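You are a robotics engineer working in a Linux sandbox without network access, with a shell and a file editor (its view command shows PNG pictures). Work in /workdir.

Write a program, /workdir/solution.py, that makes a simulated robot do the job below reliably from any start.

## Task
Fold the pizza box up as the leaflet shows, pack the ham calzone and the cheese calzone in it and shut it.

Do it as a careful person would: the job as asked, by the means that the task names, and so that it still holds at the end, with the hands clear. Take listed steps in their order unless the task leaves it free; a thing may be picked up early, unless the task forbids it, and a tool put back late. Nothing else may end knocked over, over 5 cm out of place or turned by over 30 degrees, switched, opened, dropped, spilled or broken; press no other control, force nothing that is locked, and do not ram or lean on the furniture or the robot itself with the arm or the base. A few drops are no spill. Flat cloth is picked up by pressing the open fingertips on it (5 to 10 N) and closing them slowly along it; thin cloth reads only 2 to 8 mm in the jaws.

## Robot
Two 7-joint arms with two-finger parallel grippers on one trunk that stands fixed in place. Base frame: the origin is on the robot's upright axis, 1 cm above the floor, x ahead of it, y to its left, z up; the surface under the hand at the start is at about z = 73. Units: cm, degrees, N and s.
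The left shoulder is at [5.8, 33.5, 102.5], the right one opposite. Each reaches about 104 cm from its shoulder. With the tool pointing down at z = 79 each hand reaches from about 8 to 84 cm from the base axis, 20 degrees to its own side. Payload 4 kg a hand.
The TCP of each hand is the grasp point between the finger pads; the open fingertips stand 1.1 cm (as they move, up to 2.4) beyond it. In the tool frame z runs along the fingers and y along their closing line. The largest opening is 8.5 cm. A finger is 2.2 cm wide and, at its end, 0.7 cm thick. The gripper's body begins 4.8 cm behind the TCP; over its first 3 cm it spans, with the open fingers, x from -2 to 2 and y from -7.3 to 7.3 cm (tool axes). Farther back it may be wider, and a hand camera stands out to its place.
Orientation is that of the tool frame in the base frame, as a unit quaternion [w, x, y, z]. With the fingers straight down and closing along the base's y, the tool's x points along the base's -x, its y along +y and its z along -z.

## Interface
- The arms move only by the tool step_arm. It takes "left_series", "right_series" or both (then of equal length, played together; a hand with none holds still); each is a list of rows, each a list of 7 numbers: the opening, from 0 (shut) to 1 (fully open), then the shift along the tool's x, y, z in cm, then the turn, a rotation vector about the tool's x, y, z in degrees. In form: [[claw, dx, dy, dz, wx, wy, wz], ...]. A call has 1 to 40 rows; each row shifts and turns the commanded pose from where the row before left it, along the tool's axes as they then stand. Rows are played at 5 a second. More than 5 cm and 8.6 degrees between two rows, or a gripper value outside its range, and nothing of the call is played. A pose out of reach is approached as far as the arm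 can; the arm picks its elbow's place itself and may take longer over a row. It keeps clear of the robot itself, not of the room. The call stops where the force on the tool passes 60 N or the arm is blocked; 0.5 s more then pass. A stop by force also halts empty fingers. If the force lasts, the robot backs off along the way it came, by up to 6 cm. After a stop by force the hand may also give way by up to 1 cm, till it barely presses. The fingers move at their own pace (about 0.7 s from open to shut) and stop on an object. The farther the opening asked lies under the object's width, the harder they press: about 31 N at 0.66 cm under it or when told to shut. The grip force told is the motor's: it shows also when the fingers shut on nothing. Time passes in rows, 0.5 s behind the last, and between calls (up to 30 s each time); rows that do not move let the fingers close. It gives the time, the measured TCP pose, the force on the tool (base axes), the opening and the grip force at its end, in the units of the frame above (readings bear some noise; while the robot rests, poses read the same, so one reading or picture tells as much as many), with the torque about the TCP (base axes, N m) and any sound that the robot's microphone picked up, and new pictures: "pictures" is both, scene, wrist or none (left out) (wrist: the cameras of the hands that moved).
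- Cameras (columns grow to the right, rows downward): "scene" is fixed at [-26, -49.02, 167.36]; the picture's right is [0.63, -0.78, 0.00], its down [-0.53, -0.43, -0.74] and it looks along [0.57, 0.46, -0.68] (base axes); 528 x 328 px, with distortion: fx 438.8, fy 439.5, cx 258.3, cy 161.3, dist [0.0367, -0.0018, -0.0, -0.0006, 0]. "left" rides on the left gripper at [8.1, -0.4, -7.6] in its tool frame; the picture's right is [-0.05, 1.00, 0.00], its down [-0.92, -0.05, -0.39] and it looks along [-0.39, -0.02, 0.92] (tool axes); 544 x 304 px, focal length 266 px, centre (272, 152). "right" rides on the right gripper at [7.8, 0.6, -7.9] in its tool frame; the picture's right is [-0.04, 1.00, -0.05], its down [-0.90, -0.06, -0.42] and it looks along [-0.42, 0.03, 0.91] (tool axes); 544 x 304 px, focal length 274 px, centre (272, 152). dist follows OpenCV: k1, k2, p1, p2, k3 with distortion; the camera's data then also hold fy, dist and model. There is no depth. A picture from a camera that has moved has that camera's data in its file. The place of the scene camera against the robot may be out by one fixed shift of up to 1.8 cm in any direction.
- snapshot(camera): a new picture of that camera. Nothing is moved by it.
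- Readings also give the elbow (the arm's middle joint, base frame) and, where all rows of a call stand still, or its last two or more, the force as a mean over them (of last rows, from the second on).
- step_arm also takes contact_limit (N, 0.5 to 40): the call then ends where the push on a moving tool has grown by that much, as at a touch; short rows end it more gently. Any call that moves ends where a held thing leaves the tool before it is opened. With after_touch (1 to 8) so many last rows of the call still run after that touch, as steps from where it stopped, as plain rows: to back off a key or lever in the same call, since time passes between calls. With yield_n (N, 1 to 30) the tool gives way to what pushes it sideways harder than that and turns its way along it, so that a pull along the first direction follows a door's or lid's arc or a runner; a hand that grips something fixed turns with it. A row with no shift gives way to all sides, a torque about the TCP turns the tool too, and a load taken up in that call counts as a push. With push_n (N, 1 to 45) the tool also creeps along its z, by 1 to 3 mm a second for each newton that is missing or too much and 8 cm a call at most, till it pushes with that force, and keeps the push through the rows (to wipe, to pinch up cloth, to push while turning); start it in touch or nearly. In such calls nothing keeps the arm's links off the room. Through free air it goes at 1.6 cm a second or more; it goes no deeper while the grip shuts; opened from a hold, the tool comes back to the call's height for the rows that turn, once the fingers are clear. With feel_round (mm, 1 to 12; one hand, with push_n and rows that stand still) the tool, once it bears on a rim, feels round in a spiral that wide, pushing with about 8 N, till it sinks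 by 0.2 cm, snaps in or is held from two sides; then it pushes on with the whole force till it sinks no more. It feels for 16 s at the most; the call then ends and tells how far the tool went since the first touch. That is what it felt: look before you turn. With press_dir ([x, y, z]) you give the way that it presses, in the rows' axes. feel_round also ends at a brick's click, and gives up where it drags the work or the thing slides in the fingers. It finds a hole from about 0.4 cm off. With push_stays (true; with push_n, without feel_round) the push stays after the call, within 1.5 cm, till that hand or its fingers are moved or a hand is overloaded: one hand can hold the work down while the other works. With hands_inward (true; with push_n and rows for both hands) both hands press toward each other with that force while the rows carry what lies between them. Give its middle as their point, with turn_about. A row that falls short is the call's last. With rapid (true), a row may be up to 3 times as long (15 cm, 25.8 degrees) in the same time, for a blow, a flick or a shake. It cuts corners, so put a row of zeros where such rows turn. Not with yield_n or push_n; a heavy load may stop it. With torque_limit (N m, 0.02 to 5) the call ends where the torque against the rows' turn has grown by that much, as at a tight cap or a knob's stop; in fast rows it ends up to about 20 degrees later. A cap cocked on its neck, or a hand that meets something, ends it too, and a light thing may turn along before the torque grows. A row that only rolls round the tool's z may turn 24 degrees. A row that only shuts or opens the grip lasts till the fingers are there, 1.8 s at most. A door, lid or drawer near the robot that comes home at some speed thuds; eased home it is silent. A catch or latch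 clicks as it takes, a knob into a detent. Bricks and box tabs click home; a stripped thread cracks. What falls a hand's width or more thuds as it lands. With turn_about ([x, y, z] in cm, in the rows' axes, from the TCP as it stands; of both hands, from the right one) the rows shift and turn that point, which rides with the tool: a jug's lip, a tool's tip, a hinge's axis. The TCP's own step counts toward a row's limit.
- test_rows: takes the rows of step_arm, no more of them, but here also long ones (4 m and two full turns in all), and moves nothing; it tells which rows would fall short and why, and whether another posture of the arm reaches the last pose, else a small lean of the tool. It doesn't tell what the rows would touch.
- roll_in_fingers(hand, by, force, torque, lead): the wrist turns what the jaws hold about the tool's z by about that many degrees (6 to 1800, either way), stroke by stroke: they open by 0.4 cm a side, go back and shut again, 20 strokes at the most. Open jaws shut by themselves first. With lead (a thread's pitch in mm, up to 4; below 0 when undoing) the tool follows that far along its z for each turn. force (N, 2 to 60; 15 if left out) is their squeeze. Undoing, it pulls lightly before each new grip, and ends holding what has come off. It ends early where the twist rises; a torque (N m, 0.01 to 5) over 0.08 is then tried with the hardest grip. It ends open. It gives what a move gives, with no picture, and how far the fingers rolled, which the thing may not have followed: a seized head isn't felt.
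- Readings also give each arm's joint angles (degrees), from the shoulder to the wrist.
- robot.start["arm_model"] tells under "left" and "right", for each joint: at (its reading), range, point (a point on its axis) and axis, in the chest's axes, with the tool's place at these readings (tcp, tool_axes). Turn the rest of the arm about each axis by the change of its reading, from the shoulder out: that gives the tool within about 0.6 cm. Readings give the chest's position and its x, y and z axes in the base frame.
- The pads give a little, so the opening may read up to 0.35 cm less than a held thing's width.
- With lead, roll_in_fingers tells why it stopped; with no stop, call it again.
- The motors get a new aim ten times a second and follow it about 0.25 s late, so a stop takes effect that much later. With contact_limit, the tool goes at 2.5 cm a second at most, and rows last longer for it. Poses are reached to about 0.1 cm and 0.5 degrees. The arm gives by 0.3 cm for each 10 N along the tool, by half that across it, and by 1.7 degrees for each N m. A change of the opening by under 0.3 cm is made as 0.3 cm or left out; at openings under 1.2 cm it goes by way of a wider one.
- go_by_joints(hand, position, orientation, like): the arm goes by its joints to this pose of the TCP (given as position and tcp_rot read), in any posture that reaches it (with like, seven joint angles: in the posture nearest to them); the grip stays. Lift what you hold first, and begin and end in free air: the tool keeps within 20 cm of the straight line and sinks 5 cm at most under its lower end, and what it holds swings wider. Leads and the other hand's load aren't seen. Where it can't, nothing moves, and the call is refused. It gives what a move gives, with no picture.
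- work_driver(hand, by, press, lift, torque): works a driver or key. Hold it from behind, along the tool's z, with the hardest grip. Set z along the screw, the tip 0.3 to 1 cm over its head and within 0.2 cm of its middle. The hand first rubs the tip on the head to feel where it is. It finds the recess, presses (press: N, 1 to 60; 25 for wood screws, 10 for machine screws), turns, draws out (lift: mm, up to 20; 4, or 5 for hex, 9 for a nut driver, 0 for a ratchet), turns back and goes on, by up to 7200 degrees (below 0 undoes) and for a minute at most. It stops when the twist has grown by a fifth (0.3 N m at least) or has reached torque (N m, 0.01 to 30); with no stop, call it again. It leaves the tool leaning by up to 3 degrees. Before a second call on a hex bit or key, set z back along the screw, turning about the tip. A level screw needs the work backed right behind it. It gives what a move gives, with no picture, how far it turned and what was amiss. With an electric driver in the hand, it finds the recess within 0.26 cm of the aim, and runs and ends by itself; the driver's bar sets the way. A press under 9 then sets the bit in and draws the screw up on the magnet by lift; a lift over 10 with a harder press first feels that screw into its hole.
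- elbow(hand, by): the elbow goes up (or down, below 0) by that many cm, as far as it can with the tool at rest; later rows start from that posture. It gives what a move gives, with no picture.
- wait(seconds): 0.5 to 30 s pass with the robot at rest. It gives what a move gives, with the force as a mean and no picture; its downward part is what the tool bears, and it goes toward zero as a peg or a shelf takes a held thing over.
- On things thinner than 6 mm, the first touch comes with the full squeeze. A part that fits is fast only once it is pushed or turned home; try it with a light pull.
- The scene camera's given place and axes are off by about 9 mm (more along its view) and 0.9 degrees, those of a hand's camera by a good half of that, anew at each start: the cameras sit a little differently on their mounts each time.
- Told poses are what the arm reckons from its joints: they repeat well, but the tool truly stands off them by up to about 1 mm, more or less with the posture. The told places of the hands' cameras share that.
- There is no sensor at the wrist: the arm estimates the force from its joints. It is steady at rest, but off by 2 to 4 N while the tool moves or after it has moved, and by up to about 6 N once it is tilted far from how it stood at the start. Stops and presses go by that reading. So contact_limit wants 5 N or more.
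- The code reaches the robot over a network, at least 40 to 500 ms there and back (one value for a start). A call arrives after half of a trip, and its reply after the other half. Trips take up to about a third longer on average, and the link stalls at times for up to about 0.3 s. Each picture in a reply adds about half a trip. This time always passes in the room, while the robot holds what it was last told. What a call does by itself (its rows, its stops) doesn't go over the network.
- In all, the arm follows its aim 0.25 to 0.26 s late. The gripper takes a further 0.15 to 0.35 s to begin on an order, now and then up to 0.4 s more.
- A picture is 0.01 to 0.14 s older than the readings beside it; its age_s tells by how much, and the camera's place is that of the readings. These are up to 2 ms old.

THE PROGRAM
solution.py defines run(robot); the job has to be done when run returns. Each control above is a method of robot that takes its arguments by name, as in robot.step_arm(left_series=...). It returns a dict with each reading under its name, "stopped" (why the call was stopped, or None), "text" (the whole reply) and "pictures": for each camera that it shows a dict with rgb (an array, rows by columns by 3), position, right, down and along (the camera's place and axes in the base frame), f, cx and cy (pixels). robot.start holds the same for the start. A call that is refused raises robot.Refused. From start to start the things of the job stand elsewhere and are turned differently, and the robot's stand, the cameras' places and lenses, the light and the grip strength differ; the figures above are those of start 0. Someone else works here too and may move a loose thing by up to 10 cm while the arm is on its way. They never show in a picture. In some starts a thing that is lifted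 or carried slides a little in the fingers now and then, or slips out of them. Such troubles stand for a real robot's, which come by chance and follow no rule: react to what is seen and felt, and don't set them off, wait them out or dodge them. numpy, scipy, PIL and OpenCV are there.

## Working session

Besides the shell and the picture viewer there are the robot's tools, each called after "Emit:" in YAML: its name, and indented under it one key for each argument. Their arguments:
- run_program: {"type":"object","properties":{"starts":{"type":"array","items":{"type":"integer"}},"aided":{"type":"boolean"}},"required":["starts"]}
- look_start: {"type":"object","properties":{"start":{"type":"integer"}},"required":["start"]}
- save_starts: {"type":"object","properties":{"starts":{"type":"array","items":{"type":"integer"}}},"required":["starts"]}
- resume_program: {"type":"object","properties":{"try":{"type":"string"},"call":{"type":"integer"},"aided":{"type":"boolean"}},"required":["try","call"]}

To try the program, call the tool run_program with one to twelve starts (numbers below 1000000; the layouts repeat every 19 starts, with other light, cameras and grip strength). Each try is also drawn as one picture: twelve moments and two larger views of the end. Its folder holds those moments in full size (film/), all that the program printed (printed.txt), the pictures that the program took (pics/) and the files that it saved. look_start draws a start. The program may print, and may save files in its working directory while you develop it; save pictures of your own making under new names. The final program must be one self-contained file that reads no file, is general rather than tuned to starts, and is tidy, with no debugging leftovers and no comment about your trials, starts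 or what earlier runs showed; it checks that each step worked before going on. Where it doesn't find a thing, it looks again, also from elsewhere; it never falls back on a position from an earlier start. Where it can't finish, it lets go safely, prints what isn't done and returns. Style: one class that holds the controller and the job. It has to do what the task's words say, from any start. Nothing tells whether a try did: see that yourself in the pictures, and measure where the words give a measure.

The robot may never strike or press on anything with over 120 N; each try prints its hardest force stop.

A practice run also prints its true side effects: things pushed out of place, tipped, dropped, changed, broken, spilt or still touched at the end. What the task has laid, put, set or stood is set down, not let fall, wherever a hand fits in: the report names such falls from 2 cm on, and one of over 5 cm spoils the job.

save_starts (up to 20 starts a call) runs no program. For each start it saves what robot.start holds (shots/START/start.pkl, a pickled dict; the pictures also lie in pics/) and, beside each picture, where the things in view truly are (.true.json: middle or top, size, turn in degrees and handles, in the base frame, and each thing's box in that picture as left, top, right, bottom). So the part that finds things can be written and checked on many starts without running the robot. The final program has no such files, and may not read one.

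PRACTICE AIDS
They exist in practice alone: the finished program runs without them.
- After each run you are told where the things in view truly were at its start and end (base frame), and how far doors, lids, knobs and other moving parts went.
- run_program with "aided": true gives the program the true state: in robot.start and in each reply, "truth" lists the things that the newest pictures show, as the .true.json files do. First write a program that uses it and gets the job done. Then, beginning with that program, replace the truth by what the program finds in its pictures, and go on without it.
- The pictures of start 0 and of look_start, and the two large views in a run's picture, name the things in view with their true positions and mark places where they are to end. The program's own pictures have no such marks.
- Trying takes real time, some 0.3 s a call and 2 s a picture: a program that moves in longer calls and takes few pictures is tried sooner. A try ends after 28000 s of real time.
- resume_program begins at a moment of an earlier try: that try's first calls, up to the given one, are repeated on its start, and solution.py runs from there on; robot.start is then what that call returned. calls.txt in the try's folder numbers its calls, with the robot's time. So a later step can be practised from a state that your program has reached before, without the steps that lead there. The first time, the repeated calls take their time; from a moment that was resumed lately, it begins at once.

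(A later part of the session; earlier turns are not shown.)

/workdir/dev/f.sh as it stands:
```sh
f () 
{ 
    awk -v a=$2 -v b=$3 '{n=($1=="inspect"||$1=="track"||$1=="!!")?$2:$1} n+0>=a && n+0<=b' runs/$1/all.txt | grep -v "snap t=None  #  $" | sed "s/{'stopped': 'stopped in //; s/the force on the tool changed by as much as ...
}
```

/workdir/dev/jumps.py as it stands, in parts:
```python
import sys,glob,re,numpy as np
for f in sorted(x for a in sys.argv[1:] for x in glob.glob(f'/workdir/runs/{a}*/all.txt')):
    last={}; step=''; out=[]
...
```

```bash
cd /workdir; cat src/00_head.py src/10_init.py
```

```text
"""Folds a pizza box from its blank, packs two calzones in it and shuts it.

One hand pins the card to the table while the other raises a panel by its edge and
bends it well past upright, so that it stays up after springing back.

Units are cm, degrees and N. The box frame has its origin on the table under the middle
of the box's floor, y toward the lid, x to the right and z up.
"""
from contextlib import suppress
from functools import partial
from itertools import product
from types import SimpleNamespace

import cv2
import numpy as np
from scipy.ndimage import gaussian_filter, grey_erosion
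from scipy.optimize import least_squares
from scipy.spatial.transform import Rotation

X, Y, Z = np.eye(3)
HANDS = ("left", "right")
OTHER = {"left": "right", "right": "left"}

# The arms: link lengths, joint senses and the joint angles that a plan may use.
UPPER_ARM, FOREARM, WRIST_TO_TCP = 42.08, 31.43, 30.95
JOINT_SENSE = {"left": np.array([-1, 1, 1, 1, 1, 1, 1]), "right": np.array([1, 1, -1, 1, -1, 1, -1])}
JOINT_LIMIT = np.array([105, 118, 160, 139, 160, 110, 163])
JOINT_GIVE, TIP_GIVE = 7.8e-6, 0.0355
PIN_FORCE, PIN_REACH = 38, 69
AWKWARD = 7
SWIVELS = np.array([-45, -30, -15, 0, 15, 30, 45])

# The gripper: its stroke, the end face of the shut fingers and balls (x, y, z, radius) that cover it.
JAW_STROKE, FINGER_WIDTH, FINGER_THICKNESS, TIP = 8.5, 2.2, 0.68, 2.4
HAND_BALLS = np.array([
    (0, 0, 1.3, 1.3), (0, 0, -1, 1.7), (0, 1.5, -3.5, 2), (0, -1.5, -3.5, 2), (0, 4.1, -7, 2.4), (0, -4.1, -7, 2.4),
    (0, 0, -8, 3.8), (0, 0, -11.5, 4), (0, 0, -16, 4.6), (0, 0, -21, 4.6), (8, 0, -9, 2.7), (-4, 0, -11, 2.5),
    (5.5, 2.5, -15.5, 2.7), (5.5, -2.5, -15.5, 2.7), (0, 0, -26, 4.7), (0, 0, -31, 5.2)])
RADII = np.r_[HAND_BALLS[:, 3], 4.5, 4.5, 4.5, 4.8, 6, 5.3, 5.3, 5.5]
WRIST_BALL = 14

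# The blank: half the floor's width, panel lengths and where the lid's creases lie.
CARD, CREASE_TORQUE = 0.3, 28
HALF, WALL, WALL_TOP, INNER_WALL = 7.65, 4.3, 0.7, 4.0
EAR_CREASE, FRONT_EAR, BACK_EAR = 7.33, 5.4, 4.86
LID_HALF, LID_END, WING, FLAP = 7.2, 26.26, 3.4, 3.4
LID, FRONT = LID_END - HALF - WALL, WALL + WALL_TOP + INNER_WALL
FRONT_PINS = [(x, y, CARD, abs(x) / 8) for x, y in ((0, 3.5), (3, 3), (-3, 3), (0, 1))]

# The creases in the leaflet's order: the angle at which each comes to rest, and the least that will do.
STAGES = [{"side-1": (94, 78), "side1": (94, 78)},
          {"ear-1-1": (85, 62), "ear1-1": (85, 62), "ear-11": (85, 62), "ear11": (85, 62)},
          {"front": (43, 28)}, {"top": (38, 20)}, {"inner": (90, 70)},
          {"wing-1": (88, 74), "wing1": (88, 74), "flap": (57, 42)}, {"back": (22, 12)}, {"lid": (23, 10)}]
RESTS = {name: rest for stage in STAGES for name, (rest, _) in stage.items()}
FOLLOWERS = {"side-1": {"ear-1-1": -43, "ear-11": -43}, "side1": {"ear1-1": -43, "ear11": -43},
             "ear-11": {"side-1": 84}, "ear11": {"side1": 84}, "top": {"front": 32}, "lid": {"back": 46},
             "inner": {"side-1": 90, "side1": 90, "ear-1-1": 90, "ear1-1": 90, "front": 90, "top": 90}}
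OUTCOMES = {"side-1": {"side-1": range(0, 96, 3), "ear-1-1": (0, -43), "ear-11": (0, -43)},
            "side1": {"side1": range(0, 96, 3), "ear1-1": (0, -43), "ear11": (0, -43)},
            "top": {"front": range(15, 60, 4), "top": range(0, 60, 6)},
            "inner": {"front": range(25, 75, 5), "top": (35, 50), "inner": (0, 35)},
            "lid": {"back": range(10, 65, 4), "lid": range(0, 55, 6)},
            "shut": {"back": range(36, 91, 10), "lid": range(21, 82, 6), "flap": (58, 87)}}
TRAY_STEPS, LID_STEPS = list(RESTS)[:9], list(RESTS)[9:] + ["shut"]

# The other things: heights that the arms keep above, a calzone's outline and changes of colour that mark edges.
STOVE_HEIGHT, POT_HEIGHT, LEAFLET_HEIGHT, LEAFLET_LEAN, BOARD, CALZONE_HEIGHT = 23, 43, 27, 15, 1.0, 2.5
CALZONE = np.c_[[0, 2.5, 4.7, 5.1, 4.7, 3.6, 1.95, 0, -1.95, -3.6, -4.7, -5.1, -4.7, -2.5, 0],
                [-2.35, -2.3, -2.05, -1.5, 0, 1.2, 2.05, 2.35, 2.05, 1.2, 0, -1.5, -2.05, -2.3, -2.35], np.zeros(15)]
BERTHS, PERCHED = np.array([(-2.9, 0.4, CARD), (2.9, 0.4, CARD)]), 1.9
BRIGHTER, WARMER = np.array([0.2, 0.4, 0.4]), np.array([1.0, 0, -1])


def cos(angle):
    return np.cos(np.radians(angle))


def sin(angle):
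    return np.sin(np.radians(angle))


def norm(vectors):
    return np.linalg.norm(vectors, axis=-1)


def unit(vectors):
    return vectors / np.maximum(norm(vectors), 1e-9)[..., None]


def bearing(vectors):
    """The directions of vectors as seen from above."""
    return np.degrees(np.arctan2(vectors[..., 1], vectors[..., 0]))


def turn(axis, angles):
    """Rotation matrices about an axis."""
    vectors = np.radians(angles)[..., None] * np.asarray(axis, float)
    return Rotation.from_rotvec(vectors.reshape(-1, 3)).as_matrix().reshape(vectors.shape + (3,))


def attitude(heading, lean=0, toward=0):
    """Tool axes with the fingers down, the camera on the side of `heading` and the wrist leaning `toward`."""
    return turn([-sin(toward), cos(toward), 0], lean) @ turn(Z, heading) @ np.diag([1.0, -1, -1])


def attitudes(headings, towards, leans=(14, 28)):
    """Choices of tool axes, upright or leaning, each with a cost."""
    return [(attitude(heading, lean, toward), lean / 14) for heading in headings
            for lean, toward in [(0, 0), *product(leans, towards)]]


def face_normal(outline):
    return unit(np.cross(outline, np.roll(outline, -1, 0)).sum(0))


def along_line(corners, spacing):
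    """Evenly spaced points on a chain of straight lines."""
    corners = np.asarray(corners, float)
    parts = [np.linspace(a, b, int(norm(b - a) / spacing) + 1, endpoint=False) for a, b in zip(corners, corners[1:])]
    return np.vstack(parts + [corners[-1:]])


class PizzaBoxPacker:
    """The controller and the job. A step that cannot be done raises RuntimeError."""


    def __init__(self, robot):
        self.robot, self.reading = robot, robot.start
        chest = np.array(robot.start["chest position"])
        self.shoulder = {"left": chest + (6, 33, 0), "right": chest + (6, -33, 0)}
        self.aim = {hand: self.pose(hand) for hand in HANDS}
        self.opening = {hand: min(robot.start[hand + "_width"], JAW_STROKE) for hand in HANDS}
        self.pinning, self.gripping, self.relief, self.clicks = None, None, Z * 3, 0
        self.packed, self.loose, self.berths, self.slipped_at = [], [], [], None
        self.cameras, self.mounts = {}, {camera: np.zeros(6) for camera in ("scene", *HANDS)}
        for hand, (place, axes) in self.aim.items():
            picture = robot.start["pictures"][hand]
            self.cameras[hand] = (picture["position"] - place) @ axes, unit(picture["along"] @ axes + 0.7 * Z)
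        self.table, self.table_middle, self.table_edges = 74.0, None, np.zeros((0, 4))
        self.obstacles, self.patches = {}, []
        self.box, self.folds = np.zeros(3), dict.fromkeys(RESTS, 0.0)
        points, _, out, _ = self.rims(self.folds)
        self.cut = np.isinf(self.first_hit(self.panels(self.folds).values(), Z * 99, points + 0.05 * out))
```

```bash
cd /workdir; grep -l "left the tool" runs/0[678]*/all.txt | wc -l; for r in runs/0[678]*_start*; do grep -H "left the tool" $r/all.txt 2>/dev/null | grep -E "w4\.[0-9]" | sed 's/runs\///; s/\/all.txt//; s/  */ /g; s/gaps [^#]*//' | cut -c1-170; done; echo; grep -c " pack " runs/0[678]*/log.txt | awk -F: '{s+=$2} END{print s" packs"}'; ls dev; ls /workdir; ls runs/085_start74 | grep -v pkl
```

```text
38
062_start29:230 step t=488.8 r[-2. -5.9 3.5] F[ 1 -2 0] w4.24 g1 # LS=91 RS=90 LFE=90 RFE=90 WT=97 IW=2 {'stopped': 'stopped in row 2 (right hand): the held thing left th
062_start29:231 step t=489.4 r[-2. -5.9 3.5] F[ 1 -1 0] w4.24 g1 # {'stopped': 'stopped in row 1 (right hand): the held thing left the tool; the commanded pose is now the
066_start29:337 step t=744.3 r[17.4 -9.1 1.2] F[ 0 0 -1] w4.32 g0 # {'stopped': 'stopped in row 2 (right hand): the held thing left the tool; the commanded pose is now th
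066_start29:338 step t=746.4 r[17.4 -9.2 1.2] F[ 0 0 -2] w4.52 g2 # {'stopped': 'stopped in row 2 (right hand): the held thing left the tool; the commanded pose is now th
067_start29:336 step t=740.6 r[17.3 -9.1 1.1] F[ 1 -1 0] w4.29 g2 # {'stopped': 'stopped in row 3 (right hand): the held thing left the tool; the commanded pose is now th
068_start29:358 step t=782.5 r[17.1 -9.1 1.1] F[ 0 -1 -1] w4.63 g14 # {'stopped': 'stopped in row 2 (right hand): the held thing left the tool; the commanded pose is now 
069_start29:384 step t=831.4 r[17.9 -9.2 1.7] F[ 0 -1 -1] w4.55 g0 # {'stopped': 'stopped in row 2 (right hand): the held thing left the tool; the commanded pose is now t
069_start29:427 step t=904.2 r[ 25.9 -12.3 3. ] F[0 0 0] w4.32 g0 # {'stopped': 'stopped in row 3 (right hand): the held thing left the tool; the commanded pose is now th
070_start34:216 step t=515.2 r[ 2.1 -5.9 2.4] F[ 0 -4 2] w4.48 g15 # FW=84 WT=-0 IW=89 {'stopped': 'stopped in row 3 (right hand): the held thing left the tool; the comma
072_start44:376 step t=1135.7 r[-24.5 -10.4 1.5] F[-2 -1 0] w4.93 g2 # {'stopped': 'stopped in row 2 (right hand): the held thing left the tool; the commanded pose is now
072_start44:398 step t=1194.2 r[-24.6 -10.5 1.4] F[-2 1 1] w4.41 g0 # {'stopped': 'stopped in row 2 (right hand): the held thing left the tool; the commanded pose is now 
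072_start44:401 step t=1199.6 r[-24.6 -10.5 1.4] F[-2 0 2] w4.3 g0 # che[ 41.3 -10.2 77.2 56. 2. ] {'stopped': 'stopped in row 2 (right hand): the held thing left the too
072_start44:407 step t=1213.9 r[-4.5 -0.1 6.2] F[-2 -1 0] w4.3 g2 # che[ 50.1 12.2 76.3 -38. 160. ] {'stopped': 'stopped in row 28 (right hand): the held thing left the t
074_start32:30 step t=79.5 r[23.1 18.2 1.4] F[ 0 -1 1] w4.43 g2 # {'stopped': 'stopped in row 2 (right hand): the held thing left the tool; the commanded pose is now the'
074_start32:37 step t=89.1 r[23.1 18.2 1.4] F[-1 1 0] w4.51 g0 # {'stopped': 'stopped in row 2 (right hand): the held thing left the tool; the commanded pose is now the'}
074_start32:39 step t=91.7 r[23.1 18.1 2.6] F[ 0 0 -2] w4.08 g0 # {'stopped': 'stopped in row 3 (right hand): the held thing left the tool; the commanded pose is now the'
074_start34:103 step t=229.2 l[27. -4.5 1.3] F[2 0 2] w4.74 g0 # {'stopped': 'stopped in row 2 (left hand): the held thing left the tool; the commanded pose is now the '}
074_start34:148 step t=320.0 l[27.1 4.8 2. ] F[2 0 0] w4.16 g0 # {'stopped': 'stopped in row 1 (left hand): the held thing left the tool; the commanded pose is now the '}
074_start34:209 step t=447.8 l[27. -1.3 1.3] F[ 1 -2 0] w4.29 g2 # {'stopped': 'stopped in row 2 (left hand): the held thing left the tool; the commanded pose is now the 
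074_start34:217 step t=459.1 l[27. -1.3 1.8] F[ 1 -1 0] w4.06 g6 # che[ 78.1 3.7 75.5 -41. 0. ] {'stopped': 'stopped in row 1 (left hand): the held thing left the tool; t
074_start34:242 step t=510.8 l[26.8 -0.9 1.3] F[ 3 -2 -1] w4.16 g0 # {'stopped': 'stopped in row 2 (left hand): the held thing left the tool; the commanded pose is now th
074_start34:243 step t=511.6 l[26.8 -0.9 1.3] F[ 3 -2 -1] w4.22 g1 # {'stopped': 'stopped in row 1 (left hand): the held thing left the tool; the commanded pose is now th
074_start41:73 step t=159.2 l[34.4 -7.1 1.9] F[0 0 0] w4.39 g0 # {'stopped': 'stopped in row 2 (left hand): the held thing left the tool; the commanded pose is now the '}
074_start44:33 step t=97.4 r[ 24.9 -12.6 1.2] F[-1 -2 1] w4.51 g1 # {'stopped': 'stopped in row 2 (right hand): the held thing left the tool; the commanded pose is now th
074_start44:69 step t=174.8 r[ 19.1 -21.4 2.8] F[-1 0 1] w4.17 g0 # che[ 41.3 -10.3 77.2 55. 0. ] {'stopped': 'stopped in row 3 (right hand): the held thing left the tool
074_start44:90 step t=229.2 l[ 19.1 -21.2 1.3] F[ 0 1 -1] w4.48 g0 # {'stopped': 'stopped in row 2 (left hand): the held thing left the tool; the commanded pose is now th
074_start44:95 step t=237.4 l[ 19.1 -21.2 1.3] F[0 0 0] w4.38 g3 # {'stopped': 'stopped in row 2 (left hand): the held thing left the tool; the commanded pose is now the 
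076_start44:46 step t=122.4 r[ 19.3 -21.4 1. ] F[ 0 -1 4] w4.44 g0 # {'stopped': 'stopped in row 2 (right hand): the held thing left the tool; the commanded pose is now t
076_start44:68 step t=161.2 r[ 19.3 -21.4 1.1] F[0 0 1] w4.27 g0 # {'stopped': 'stopped in row 2 (right hand): the held thing left the tool; the commanded pose is now the
076_start44:96 step t=215.9 r[ 19.3 -21.1 1. ] F[ 0 -1 3] w4.09 g0 # {'stopped': 'stopped in row 2 (right hand): the held thing left the tool; the commanded pose is now t
076_start44:111 step t=242.1 r[ 19.2 -21.1 1. ] F[ 0 -1 1] w4.27 g1 # {'stopped': 'stopped in row 2 (right hand): the held thing left the tool; the commanded pose is now 
077_start22:159 step t=286.7 l[18.9 -3.8 6.6] F[0 2 2] w4.37 g0 # che[ 73. 16.8 75. -96. 0. ] {'stopped': 'stopped in row 23 (left hand): the held thing left the tool; th
077_start22:209 step t=380.2 l[21. -3.7 0.1] F[ 0 -2 0] w4.56 g1 # {'stopped': 'stopped in row 1 (left hand): the held thing left the tool; the commanded pose is now the 
077_start29:72 step t=140.7 r[24.6 3.7 1.1] F[0 0 0] w4.45 g1 # {'stopped': 'stopped in row 1 (right hand): the held thing left the tool; the commanded pose is now the'}
077_start29:158 step t=276.8 r[30.5 10.1 1.9] F[ 0 1 -2] w4.29 g0 # {'stopped': 'stopped in row 4 (right hand): the held thing left the tool; the commanded pose is now th
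077_start29:210 step t=346.5 r[30.5 10.2 2.1] F[ 0 0 -1] w4.16 g0 # {'stopped': 'stopped in row 5 (right hand): the held thing left the tool; the commanded pose is now th
077_start29:250 step t=408.3 r[30.8 9.9 1.9] F[ 0 0 -1] w4.29 g0 # {'stopped': 'stopped in row 5 (right hand): the held thing left the tool; the commanded pose is now the
077_start29:262 step t=423.2 r[30.8 10. 2.1] F[ 0 -1 -2] w4.03 g0 # {'stopped': 'stopped in row 5 (right hand): the held thing left the tool; the commanded pose is now th
077_start32:54 step t=113.9 r[23.4 17.9 1. ] F[ 2 -1 -1] w4.48 g1 # {'stopped': 'stopped in row 1 (right hand): the held thing left the tool; the commanded pose is now th
077_start32:75 step t=143.2 r[23.4 17.9 1.2] F[ 0 -1 -2] w4.81 g1 # {'stopped': 'stopped in row 1 (right hand): the held thing left the tool; the commanded pose is now th
077_start32:153 step t=283.8 l[20.1 29.8 2.5] F[-1 -1 0] w4.05 g0 # {'stopped': 'stopped in row 5 (left hand): the held thing left the tool; the commanded pose is now the
077_start44:131 step t=279.2 l[ 19.7 -21.3 2. ] F[1 0 0] w4.48 g0 # che[ 41.8 -10.4 77.2 56. 0. ] {'stopped': 'stopped in row 6 (left hand): the held thing left the tool;
083_start58:376 step t=1032.2 l[ 6.4 -16.6 1.4] F[-2 2 0] w4.56 g2 # {'stopped': 'stopped in row 3 (left hand): the held thing left the tool; the commanded pose is now th
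083_start58:389 step t=1049.5 l[ 6.4 -16.6 1.2] F[0 0 0] w4.6 g0 # {'stopped': 'stopped in row 1 (left hand): the held thing left the tool; the commanded pose is now the 
083_start60:350 step t=925.0 l[25.9 -5.6 2.9] F[2 0 0] w4.36 g3 # ham[ 76.4 6.1 77.4 -60. 7. ] {'stopped': 'stopped in row 1 (left hand): the held thing left the tool; th
083_start63:325 step t=920.6 l[24.4 -6.8 1. ] F[1 1 0] w4.67 g8 # {'stopped': 'stopped in row 1 (left hand): the held thing left the tool; the commanded pose is now the '
083_start67:394 step t=1061.3 l[-30.6 12.2 1.6] F[0 1 1] w4.48 g0 # {'stopped': 'stopped in row 1 (left hand): the held thing left the tool; the commanded pose is now the
083_start70:345 step t=923.1 r[-0.9 0.2 5.8] F[1 0 0] w4.44 g0 # ham[ 52.8 0. 74.9 -135. 0. ] {'stopped': 'stopped in row 32 (right hand): the held thing left the tool; t
085_start74:395 step t=1100.7 l[ 17.5 -19.6 6.1] F[0 0 1] w4.45 g0 # che[ 74.2 -3.7 76.6 -38. 0. ] {'stopped': 'stopped in row 5 (left hand): the held thing left the tool
085_start78:403 step t=1175.0 l[ -1.9 -19. 1. ] F[1 1 0] w4.51 g1 # {'stopped': 'stopped in row 1 (left hand): the held thing left the tool; the commanded pose is now the
085_start79:381 step t=1065.3 l[12.4 -4.8 6.1] F[ 0 1 -2] w4.4 g0 # che[ 64.9 13.6 75. -73. 0. ] {'stopped': 'stopped in row 22 (left hand): the held thing left the tool;
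085_start79:408 step t=1121.8 l[13.9 -4.5 0.6] F[-1 0 0] w4.72 g0 # {'stopped': 'stopped in row 1 (left hand): the held thing left the tool; the commanded pose is now the
085_start79:419 step t=1138.0 l[14. -4.4 0.5] F[ 0 1 -1] w4.56 g5 # {'stopped': 'stopped in row 1 (left hand): the held thing left the tool; the commanded pose is now the
085_start80:375 step t=1076.1 r[ 12.3 -22.7 1.7] F[-2 -1 0] w4.44 g1 # {'stopped': 'stopped in row 4 (right hand): the held thing left the tool; the commanded pose is now
085_start80:387 step t=1092.8 r[ 12.4 -22.6 1.8] F[-2 1 -2] w4.36 g0 # {'stopped': 'stopped in row 5 (right hand): the held thing left the tool; the commanded pose is now

105 packs
base0.py
base1.py
bench.py
brief.py
cal.pkl
cal.py
cal2.py
col.py
comp.py
core.py
dbg.py
e1.py
ed.py
ev.py
f.sh
feas.py
feas2.py
feas2.sh
feas3.py
feas4.py
full.py
judge2.py
jumps.py
kin.py
last.sh
lg.sh
lifts.py
logs.sh
miss.py
mk.py
mont.py
off.py
pack_aided.py
pins.py
py
res.sh
rest.py
seg.py
sv.py
tr.py
vis.py
x1.py
x2.py
x3.py
dev
pics
runs
shots
solution.py
src
start0
v
all.txt
calls.txt
film
film.png
log.txt
pics
printed.txt
solution.py
```

```bash
cd /workdir; . dev/f.sh; f 085_start79 366 432 150 | grep -v wait; grep -i -E "side|dent|fall|drop" runs/085_start79/printed.txt runs/085_start74/printed.txt | head
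```

```text
367 step l[26.2 -11. 4.8] F[-1 1 -1] w6.12 g0 # 
368 step l[26.2 -11. 2.1] F[-2 1 0] w6.12 g0 # 
369 step l[26.2 -11.1 2.] F[-2 1 0] w5.4 g0 # 
370 step l[26.2 -11.1 1.3] F[-2 1 1] w5.44 g0 # row 15 (left hand): TOUCH
371 step l[26.2 -11.1 1.3] F[-2 0 1] w5.44 g0 # row 7 (left hand): TOUCH
372 step l[26.3 -11.1 1.5] F[-2 2 0] w5.4 g0 # 
373 step l[26.3 -11.1 1.5] F[-2 1 0] w5.12 g0 # 
374 step l[26.3 -11.1 1.4] F[-2 2 0] w4.84 g0 # che[77.7 8. 75.9 -68. 0.] 
375 step l[26.3 -11.1 1.4] F[-1 2 1] w4.52 g2 # 
376 step l[26.3 -11.2 2.2] F[-2 1 -1] w4.52 g2 # che[77.7 8. 76.7 -68. 0.] 
381 step l[12.4 -4.8 6.1] F[0 1 -2] w4.4 g0 # che[64.9 13.6 75. -73. 0.] row 22 (left hand): the held thing left the tool; the commanded pose is now t
382 step l[2.9 -0.2 4.9] F[0 2 1] w4.4 g0 # 
383 step l[2.9 -0.2 0.9] F[-1 1 1] w4.4 g0 # 
384 step l[2.9 -0.2 1.] F[-1 1 1] w5.28 g0 # 
385 step l[2.9 -0.1 5.1] F[-1 3 -2] w5.28 g0 # 
386 step l[2.9 -0.1 12.2] F[-2 0 0] w5.28 g0 # 
387 step l[2.9 -0.2 11.9] F[-1 0 0] # 
388 go_b l[-1.9 11.4 31.2] F[-1 1 0] # 
 inspect 389 0.83 err[-0.1 0. -0.] 
390 go_b l[10.3 -0.1 21.1] F[-2 1 -1] # 
392 go_b l[23.1 0.7 23.8] F[0 1 -1] # 
394 go_b l[21.7 -9.2 22.6] F[1 2 -1] # 
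395 pack [65.4 13.6 73.7] 285 2.9 l c5.5 l18 spin-10 h5.6
396 go_b l[14.3 -4.3 9.4] F[-2 1 0] # 
397 step l[14.3 -4.2 9.9] F[-2 1 0] w6.16 g0 # 
399 step l[13.9 -4.3 3.8] F[-1 0 0] w6.16 g0 # 
400 step l[14. -4.3 1.2] F[-1 -1 -1] w6.16 g0 # 
401 step l[14. -4.4 1.1] F[-1 -1 -1] w5.44 g0 # 
402 step l[14. -4.4 0.4] F[-1 0 0] w5.44 g0 # row 15 (left hand): TOUCH
403 step l[14. -4.4 0.4] F[0 -1 0] w5.44 g0 # row 7 (left hand): TOUCH
404 step l[13.9 -4.5 0.6] F[-1 -1 0] w5.44 g0 # 
405 step l[13.9 -4.5 0.5] F[-1 -1 0] w5.16 g0 # 
406 step l[13.9 -4.5 0.5] F[-1 -1 0] w4.76 g1 # 
407 step l[14. -4.5 0.4] F[-1 0 2] w4.04 g12 # 
408 step l[13.9 -4.5 0.6] F[-1 0 0] w4.72 g0 # row 1 (left hand): the held thing left the tool; the commanded pose is now the '}
409 step l[14. -4.4 1.2] F[-1 1 1] w4.44 g0 # 
414 step l[13.9 -4.4 0.7] F[-2 0 3] w4.52 g1 # che[65.1 13.7 75. -73. 0.] 
415 step l[14. -4.4 0.5] F[-1 1 0] w5.24 g0 # 
416 step l[14. -4.4 0.4] F[-1 1 0] w4.92 g0 # 
417 step l[14. -4.4 0.4] F[-1 1 0] w4.68 g1 # 
418 step l[14. -4.4 0.4] F[0 1 0] w4.24 g0 # 
419 step l[14. -4.4 0.5] F[0 1 -1] w4.56 g5 # row 1 (left hand): the held thing left the tool; the commanded pose is now the '}
420 step l[13.9 -4.4 1.2] F[-1 0 0] w4.4 g3 # che[65. 13.6 75.8 -73. 0.] 
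425 step l[2.9 -0.2 4.9] F[-1 1 0] w4.4 g3 # che[53.8 16.9 79.4 -83. 0.] 
426 step l[2.9 -0.2 1.] F[1 0 -2] w4.4 g3 # che[53.8 16.9 75.5 -83. 0.] 
427 step l[2.9 -0.2 1.1] F[1 0 -1] w5.36 g0 # che[53.8 16.9 75.3 -84. 0.] 
428 step l[2.9 -0.1 5.1] F[-1 1 0] w5.36 g0 # 
429 step l[2.9 -0.1 12.4] F[0 0 0] w5.36 g0 # 
430 step l[2.9 -0.2 12.] F[0 0 0] # 
431 go_b l[-1.8 11.5 31.1] F[-1 0 -2] # 
 inspect 432 0.84 err[-0.1 0. -0.1] 
```

```bash
cd /workdir; cat src/20_motion.py
```

```text
    # ---- Moving the hands ----

    def pose(self, hand):
        w, x, y, z = self.reading[hand + "_tcp_rot"]
        return np.array(self.reading[hand + "_position"], float), Rotation.from_quat([x, y, z, w]).as_matrix()

    def force(self, hand):
        return np.array(self.reading[hand + "_wrist_force"], float)

    def rows(self, hand, poses, pace):
        """Rows that lead in straight lines through poses (place, axes and maybe opening), at most `pace` cm each."""
        rows = []
        for goal, goal_axes, *opening in poses:
            (place, axes), width = self.aim[hand], self.opening[hand]
            widen = opening[0] - width if opening else 0
            spin = Rotation.from_matrix(axes.T @ goal_axes).as_rotvec(degrees=True)
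            count = int(np.ceil(max(1, norm(goal - place) / pace, abs(widen) / pace, norm(spin) / 8)))
            for step in range(count):
                shift = (axes @ turn(spin, step / count)).T @ (goal - place)
                claw = np.clip((width + widen * (step + 1) / count) / JAW_STROKE, 0, 1)
                rows.append([claw, *(shift / count), *(spin / count)])
            self.aim[hand], self.opening[hand] = (goal, goal_axes), width + widen
        return np.array(rows).tolist()

    def glide(self, hand, poses=(), pace=3.0, rest=0, **options):
        """Moves through the poses and rests for some rows. Returns False where a touch or a slip ended the move."""
        if len(poses):
            balls = self.balls_along(hand, poses)
            for gaps in self.gap(balls, self.balls_now(OTHER[hand]), RADII), self.room_gap(balls):
                if gaps.min() < min(gaps[0] - 0.3, -0.7):
                    raise RuntimeError(f"the {hand} arm has no room for its move")
        rows = self.rows(hand, poses, pace)
        rows += self.rows(hand, [self.aim[hand]] * rest, pace)
        for first in range(0, len(rows), 40):
            self.reading = self.robot.step_arm(**{hand + "_series": rows[first:first + 40]}, **options)
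            self.clicks += (self.reading.get("heard") or "").count("click")
            stop = self.reading["stopped"]
            if stop:
                self.aim = {each: self.pose(each) for each in HANDS}
                if "as much as was asked" in stop or "left the tool" in stop or "blocked" in stop and "push_n" in options:
                    return False
                raise RuntimeError(stop)
        if any("out of reach" in key for key in self.reading):
            goal, self.aim[hand] = self.aim[hand][0], self.pose(hand)
            if norm(goal - self.aim[hand][0]) > 1.5:
                raise RuntimeError(f"the {hand} arm falls short")
        return True

    def stroke(self, hand, poses, pace=0.5, rest=0, limit=40):
        """Moves slowly through poses on the card, and gives up where the push grows by `limit`."""
        if not self.glide(hand, poses, pace, rest, contact_limit=limit):
            if "left the tool" not in self.reading["stopped"]:
                raise RuntimeError(f"something is in the {hand} hand's way")
            if self.opening[hand] > 0:
                self.opening[hand] = self.reading[hand + "_width"]
            nearest = np.argmin([norm(pose[0] - self.aim[hand][0]) for pose in poses])
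            self.stroke(hand, poses[nearest:], pace, rest, limit)

    def descend(self, hand, *poses):
        """Comes down through poses that ought to be free."""
        self.stroke(hand, poses, limit=12)

    def touches(self, hand, pose, pace):
        """Feels its way toward a pose. Returns whether something stopped it twice at the same place."""
        short = np.inf
        while not self.glide(hand, [pose], pace, contact_limit=5):
            short, before = norm(pose[0] - self.aim[hand][0]), short
            if short > before - 0.12:
                return True
        return False

    def set_jaws(self, hand, width):
        if abs(width - self.opening[hand]) > 0.05:
            self.opening[hand] = float(np.clip(width, 0, JAW_STROKE))
            any(self.glide(hand, rest=2) for _ in range(3))

    def give(self, hand):
        """The matrix that tells how far the fingertips give way under a force."""
        places, axes, _ = self.place_arm(hand, self.posture(hand)[0] + np.eye(5, 7, -1))
        tips = places + TIP * axes[..., 2]
        levers = np.degrees(tips[1:] - tips[0])
        return JOINT_GIVE * levers.T @ levers + TIP_GIVE * np.eye(3)

    def pin(self, hand, place, axes):
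        """Comes down on the card at this pose and keeps pressing it straight on the table, as hard as the arm can."""
        force = PIN_FORCE * min(1, (PIN_REACH / norm((place + TIP * axes[:, 2] - self.shoulder[hand])[:2])) ** 2)
        give = self.give(hand)
        up = unit(give @ Z)
        self.descend(hand, (place + up * 0.8, axes))
        idle, load, press = self.force(hand), np.zeros(3), dict(push_stays=True, press_dir=(axes.T @ -up).tolist())
        for _ in range(6):
            if norm(load[:2]) < 6 and self.force(hand)[2] > 0.9 * force:
                break
            eased = [(self.aim[hand][0] + give[:, :2] @ load[:2], axes)] if load[2] > 10 else []
            if not self.glide(hand, eased, pace=0.4, rest=2 if eased else 6, push_n=force * up[2], **press):
                force *= 0.8
            load = self.force(hand) - idle
        self.relief = place + up * 0.8 - self.aim[hand][0] + give[:, 2] * load[2]
        self.pinning, self.aim[hand] = hand, self.pose(hand)
        if load[2] < force / 2:
            raise RuntimeError("the holding hand does not bear on the box")

    def unpin(self):
        """Takes the holding hand's push back the way it was built up, so that the box is not dragged."""
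        hand, self.pinning = self.pinning, None
        if hand:
            place, axes = self.aim[hand] = self.pose(hand)
            self.glide(hand, [(place + self.relief, axes), (place + self.relief + Z, axes)], pace=0.8)
            self.aim[hand] = self.pose(hand)

    def rise(self, hand, height=8):
        """Lifts the fingertips to this height over the table, straight up or along the tool, as there is more room."""
        place, axes = self.pose(hand)
        missing = self.table + height - (place + TIP * axes[:, 2])[2]
        if missing > 1.2:
            ways = [[(place + way * missing * part, axes) for part in (0.5, 1)] for way in (Z, axes[:, 2] / axes[2, 2])]
            balls = np.array([self.balls_along(hand, way)[1:] for way in ways])
            gaps = np.minimum(self.gap(balls, self.balls_now(OTHER[hand]), RADII), self.room_gap(balls))
            best = np.minimum(gaps.min(1), 1.5).argmax()
            self.stand_aside(OTHER[hand], balls[best], 0)
            self.glide(hand, ways[best][-1:])

    def let_go(self):
        """Opens the jaws a little from what they hold; a calzone is first set down."""
        hand = self.gripping
        if hand:
            place, axes = self.pose(hand)
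            drop = (place + TIP * axes[:, 2])[2] - self.table - BOARD
            if self.opening[hand] > 3 and drop > 1.5:
                self.touches(hand, (place - Z * drop, axes), 0.4)
            self.gripping = None
            self.set_jaws(hand, max(self.reading[hand + "_width"] + 0.9, 2.5))

    def withdraw(self, hand):
        """Lifts the hand clear and shuts it; where it catches card in shutting, it lets go and tries higher up."""
        for height in (12, 20) if self.opening[hand] else (8, 20):
            self.rise(hand, height)
            self.set_jaws(hand, 0)
            if self.reading[hand + "_width"] < 0.12:
                return
            self.set_jaws(hand, 2.5)
        raise RuntimeError(f"the {hand} hand does not come free")

    def free_hands(self):
        """Takes both hands off the work, last the one that holds it down or else the lower one."""
        self.let_go()
        if self.pinning:
            with suppress(RuntimeError):
                self.rise(OTHER[self.pinning])
        self.unpin()
        for hand in sorted(HANDS, key=lambda each: -self.pose(each)[0][2]):
            self.withdraw(hand)

    # ---- The arms' postures and what they may hit ----

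    def solve_arm(self, hand, places, axes, swivels):
        """Joint angles and elbows for tool poses, with the elbow swung to the left by `swivels`."""
        shoulder = self.shoulder[hand]
        reach = places - WRIST_TO_TCP * axes[..., 2] - shoulder
        span, ahead = norm(reach)[..., None], unit(reach)
        up = unit(Z - ahead * ahead[..., 2:])
        foot = np.minimum((UPPER_ARM ** 2 - FOREARM ** 2 + span ** 2) / (2 * span), UPPER_ARM - 1e-3)
        aside = up * cos(swivels)[..., None] + np.cross(up, ahead) * sin(swivels)[..., None]
        upper = foot * ahead + np.sqrt(UPPER_ARM ** 2 - foot ** 2) * aside
        u, f = unit(upper), unit(reach - upper)
        hinge = unit(np.cross(u, f))
        wrist = np.stack([np.cross(hinge, f), hinge, f], -2) @ axes
        joints = np.degrees(np.stack([
            np.arctan2(u[..., 1], u[..., 0]), np.arccos(u[..., 2]),
            np.arctan2(hinge[..., 2], -np.cross(hinge, u)[..., 2]), np.arccos(np.clip((u * f).sum(-1), -1, 1)),
            np.arctan2(wrist[..., 1, 2], wrist[..., 0, 2]), np.arccos(np.clip(wrist[..., 2, 2], -1, 1)),
            np.arctan2(-wrist[..., 2, 1], wrist[..., 2, 0])], -1))
        flipped = joints * [1, 1, 1, 1, 1, -1, 1] + [0, 0, 0, 0, 180, 0, 180]
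        joints = np.where(abs(joints[..., 4:5]) > 100, flipped, joints)
        return (joints * JOINT_SENSE[hand] + 180) % 360 - 180, shoulder + upper

    def place_arm(self, hand, joints):
        """Tool poses and elbows for joint angles."""
        q = np.moveaxis(joints * JOINT_SENSE[hand], -1, 0)
        upper = turn(Z, q[0]) @ turn(Y, q[1]) @ turn(Z, q[2])
        fore = upper @ turn(Y, q[3])
        axes = fore @ turn(Z, q[4]) @ turn(Y, q[5]) @ turn(Z, q[6] + 180)
        elbows = self.shoulder[hand] + UPPER_ARM * upper[..., 2]
        return elbows + FOREARM * fore[..., 2] + WRIST_TO_TCP * axes[..., 2], axes, elbows

    def posture(self, hand):
        """The model's joint angles and swivel that match the readings."""
        swivels = np.arange(-100.0, 101)
        joints, elbows = self.solve_arm(hand, *self.pose(hand), swivels)
        best = norm(elbows - self.reading[hand + "_elbow"]).argmin()
        read = np.array(self.reading[hand + "_joint angles"])
        twins = np.array([joints[best], joints[best] * [1, 1, 1, 1, 1, -1, 1] + [0, 0, 0, 0, 180, 0, 180]])
        offsets = (twins - read + 180) % 360 - 180
        return read + offsets[norm(offsets).argmin()], swivels[best]

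    def balls(self, hand, places, axes, elbows):
        """Centres of the balls that cover the hand and the arm."""
        gripper = places[..., None, :] + HAND_BALLS[:, :3] @ np.swapaxes(axes, -1, -2)
        wrists, elbows = (places - WRIST_TO_TCP * axes[..., 2])[..., None, :], elbows[..., None, :]
        fore = wrists + (elbows - wrists) * np.linspace(0.2, 1, 5)[:, None]
        upper = elbows + (self.shoulder[hand] - elbows) * np.linspace(0.2, 0.6, 3)[:, None]
        return np.concatenate([np.broadcast_to(gripper, fore.shape[:-2] + gripper.shape[-2:]), fore, upper], -2)

    def balls_now(self, hand):
        return self.balls(hand, *self.pose(hand), np.array(self.reading[hand + "_elbow"]))

    def follow(self, hand, places, axes, swivels):
        """Joint angles and elbows along strokes (..., key poses, ...): the elbow swings so that the joints move least."""
        keys = []
        for pose in zip(np.moveaxis(places, -2, 0), np.moveaxis(axes, -3, 0)):
            if keys:
                joints, nudged = (self.solve_arm(hand, *pose, swivels + nudge)[0] for nudge in (0, 1))
                slope, change = (np.array([nudged - joints, joints - keys[-1][0]]) + 90) % 180 - 90
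                swivels = swivels - np.clip((slope * change).sum(-1) / (slope ** 2).sum(-1), -30, 30)
            keys.append(self.solve_arm(hand, *pose, swivels))
        return [np.stack(part, -2) for part in zip(*keys)]

    def balls_along(self, hand, poses):
        places, axes = (np.array([pose[part] for pose in (self.pose(hand), *poses)]) for part in (0, 1))
        return self.balls(hand, places, axes, self.follow(hand, places, axes, self.posture(hand)[1])[1])

    @staticmethod
    def gap(balls, others, other_radii, first=0):
        """Least distance from each set of an arm's balls (from the `first` on) to some other balls."""
        radii, balls = RADII[first:balls.shape[-2]], balls[..., first:, :]
        squares = (balls ** 2).sum(-1)[..., None] + (others ** 2).sum(-1) - 2 * balls @ others.T
        return ((np.sqrt(np.maximum(squares, 0)) - other_radii).min(-1, initial=99) - radii).min(-1)

    def distance(self, points, kind=""):
        """How far each point is from the nearest obstacle of a kind; obstacles are bounded by planes."""
        gaps = np.full(points.shape[:-1], 99.0)
        for name, planes in self.obstacles.items():
            if kind in name:
                gaps = np.minimum(gaps, (points @ planes[:, :3].T - planes[:, 3]).max(-1))
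        return gaps

    def room_gap(self, balls):
        """Least distance from each set of an arm's balls to the room. The fingers may touch the table and food to pack."""
        things = (self.distance(balls) - RADII)[..., 2 if self.loose else 0:]
        return np.minimum(things.min(-1), (balls[..., 2] - self.table - RADII)[..., 4:].min(-1))

    def postures(self, hand, places, axes, costs):
        """The usable postures for candidate strokes (n, key poses, ...), cheapest first."""
        index, swivels = np.repeat(np.arange(len(places)), len(SWIVELS)), np.tile(SWIVELS, len(places))
        joints, elbows = self.follow(hand, places[index], axes[index], swivels)
        slack = np.minimum((JOINT_LIMIT - abs(joints)).min((1, 2)), joints[..., 3].min(1) - 24)
        keep = (slack > 0) & (abs(np.diff(joints, axis=1)) < 90).all((1, 2))
        index, swivels, joints, elbows, slack = index[keep], swivels[keep], joints[keep], elbows[keep], slack[keep]
        balls = self.balls(hand, places[index], axes[index], elbows)
        gaps = self.room_gap(balls).min(1)
        costs = (np.asarray(costs)[index] + (swivels / 45) ** 2 + np.maximum(0, 1 - slack / 15)
                 + np.maximum(0, 2 - gaps / 2) + np.maximum(0, 2 - abs(joints[..., 5]).min(1) / 10)
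                 + abs(joints[:, 0] - self.reading[hand + "_joint angles"]).max(1) / 150)
        order = [i for i in costs.argsort() if gaps[i] > 0.5]
        return SimpleNamespace(index=index[order], swivels=swivels[order], balls=balls[order], costs=costs[order])

    def routes(self, hand, pose, swivel):
        """Yields chains of joint angles that lead to a pose without touching anything, shortest first."""
        start, start_swivel = self.posture(hand)
        goal = self.solve_arm(hand, *pose, np.array(swivel))[0]
        others, card = self.balls_now(OTHER[hand]), self.to_base(self.card_points(self.folds))

        def gaps(joints):
            balls = self.balls(hand, *self.place_arm(hand, joints))
            return np.stack([self.room_gap(balls) - 1.5, self.gap(balls, others, RADII) - 1.5,
                             self.gap(balls, card, 1.0), balls[..., 0, 2] - self.table - 5,
                             (JOINT_LIMIT + 5 - abs(joints)).min(-1), joints[..., 3] - 15], -1)

        def lifted(joints, end, end_swivel):
            place, axes = end
            home = unit((self.shoulder[hand] - place) * (1, 1, 0))
            shifts = np.array([Z * rise + home * back for rise, back in product((0, 5, 12, 20), (0, 7, 16))])
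            vias = self.solve_arm(hand, place + shifts, axes, np.array(end_swivel))[0]
            return np.vstack([joints, vias[1:]])

        def clear(a, b):
            key = a.tobytes() + b.tobytes()
            if key not in known:
                known[key] = (gaps(np.linspace(a, b, int(abs(b - a).max() / 2) + 3)) > least).all()
            return known[key]

        known, (at_start, at_goal) = {}, gaps(np.array([start, goal]))
        least = np.minimum(np.minimum(at_start, np.maximum(at_goal, -1.2)) - 0.3, 0)
        chains = []
        for out, back in product(lifted(start, self.pose(hand), start_swivel), lifted(goal, pose, swivel)):
            for middle in (out, np.r_[out[:6], back[6]], np.r_[back[:6], out[6]]):
                chain = np.array([start, out, middle, back, goal])
                chains.append(chain[np.r_[True, np.diff(chain, axis=0).any(1)]])
        chains.sort(key=lambda chain: (abs(np.diff(chain, axis=0)).max(1) + 20).sum())
        return (chain[1:] for chain in chains if all(map(clear, chain, chain[1:])))

    def try_travel(self, hand, pose, swivel):
        """Takes the hand through free air to a pose. Returns whether there was a way."""
        chain = next(self.routes(hand, pose, swivel), None)
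        for joints in () if chain is None else chain:
            self.swing(hand, joints)
        return chain is not None

    def swing(self, hand, joints):
        """Goes straight to these joint angles, or else leads the tool along the same way by rows."""
        places, turns, _ = self.place_arm(hand, np.linspace(self.posture(hand)[0], joints, 9)[1:])
        try:
            self.reading = self.robot.go_by_joints(
                hand=hand, position=places[-1].tolist(), like=joints.tolist(),
                orientation=np.roll(Rotation.from_matrix(turns[-1]).as_quat(), 1).tolist())
        except self.robot.Refused:
            self.glide(hand, list(zip(places, turns)))
        self.aim[hand] = places[-1], turns[-1]
        if self.reading["stopped"]:
            self.aim = {each: self.pose(each) for each in HANDS}
            raise RuntimeError(f"the {hand} arm was stopped on its way")

    def stand_aside(self, hand, keep_clear, margin):
        """Parks the hand well away from the other arm's postures in `keep_clear` if it is within `margin` of them."""
        others, radii = keep_clear.reshape(-1, 3), np.tile(RADII, len(keep_clear))
        if hand in (self.pinning, self.gripping) or self.gap(self.balls_now(hand), others, radii) > margin:
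            return
        place, axes = self.pose(hand)
        heading = bearing(axes[:, 0])
        spots = [(self.shoulder[hand] * (1, 1, 0) + (x, y, self.table + z), attitude(angle)) for x, y, z, angle in
                 product(range(16, 60, 8), range(-32, 33, 8), (14, 24, 34, 44), (heading, -60, 0, 60))]
        places, turns = (np.array(part)[:, None] for part in zip(*spots))
        found = self.postures(hand, places, turns, norm(places[:, 0] - place) / 15)
        gaps = np.minimum(self.gap(found.balls[:, 0], others, radii),
                          self.gap(found.balls[:, 0], self.balls_now(OTHER[hand]), RADII) + 1)
        costs = found.costs + np.maximum(12 - gaps, 0) * (margin + 2) / 8
        for i in [i for i in costs.argsort() if gaps[i] > 3][:25]:
            if self.try_travel(hand, spots[found.index[i]], found.swivels[i]):
                return
        raise RuntimeError(f"the {hand} hand finds no room to stand aside")

    def travel(self, hand, pose, swivel, stroke_balls):
        """Takes the hand to the pose where a stroke begins; the other hand makes way unless it holds the box."""
        self.stand_aside(OTHER[hand], stroke_balls, 1.5)
        if not self.try_travel(hand, pose, swivel):
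            self.stand_aside(OTHER[hand], np.vstack([stroke_balls, [self.balls_now(hand)]]), 9)
            if not self.try_travel(hand, pose, swivel):
                raise RuntimeError(f"the {hand} hand finds no free way")
```

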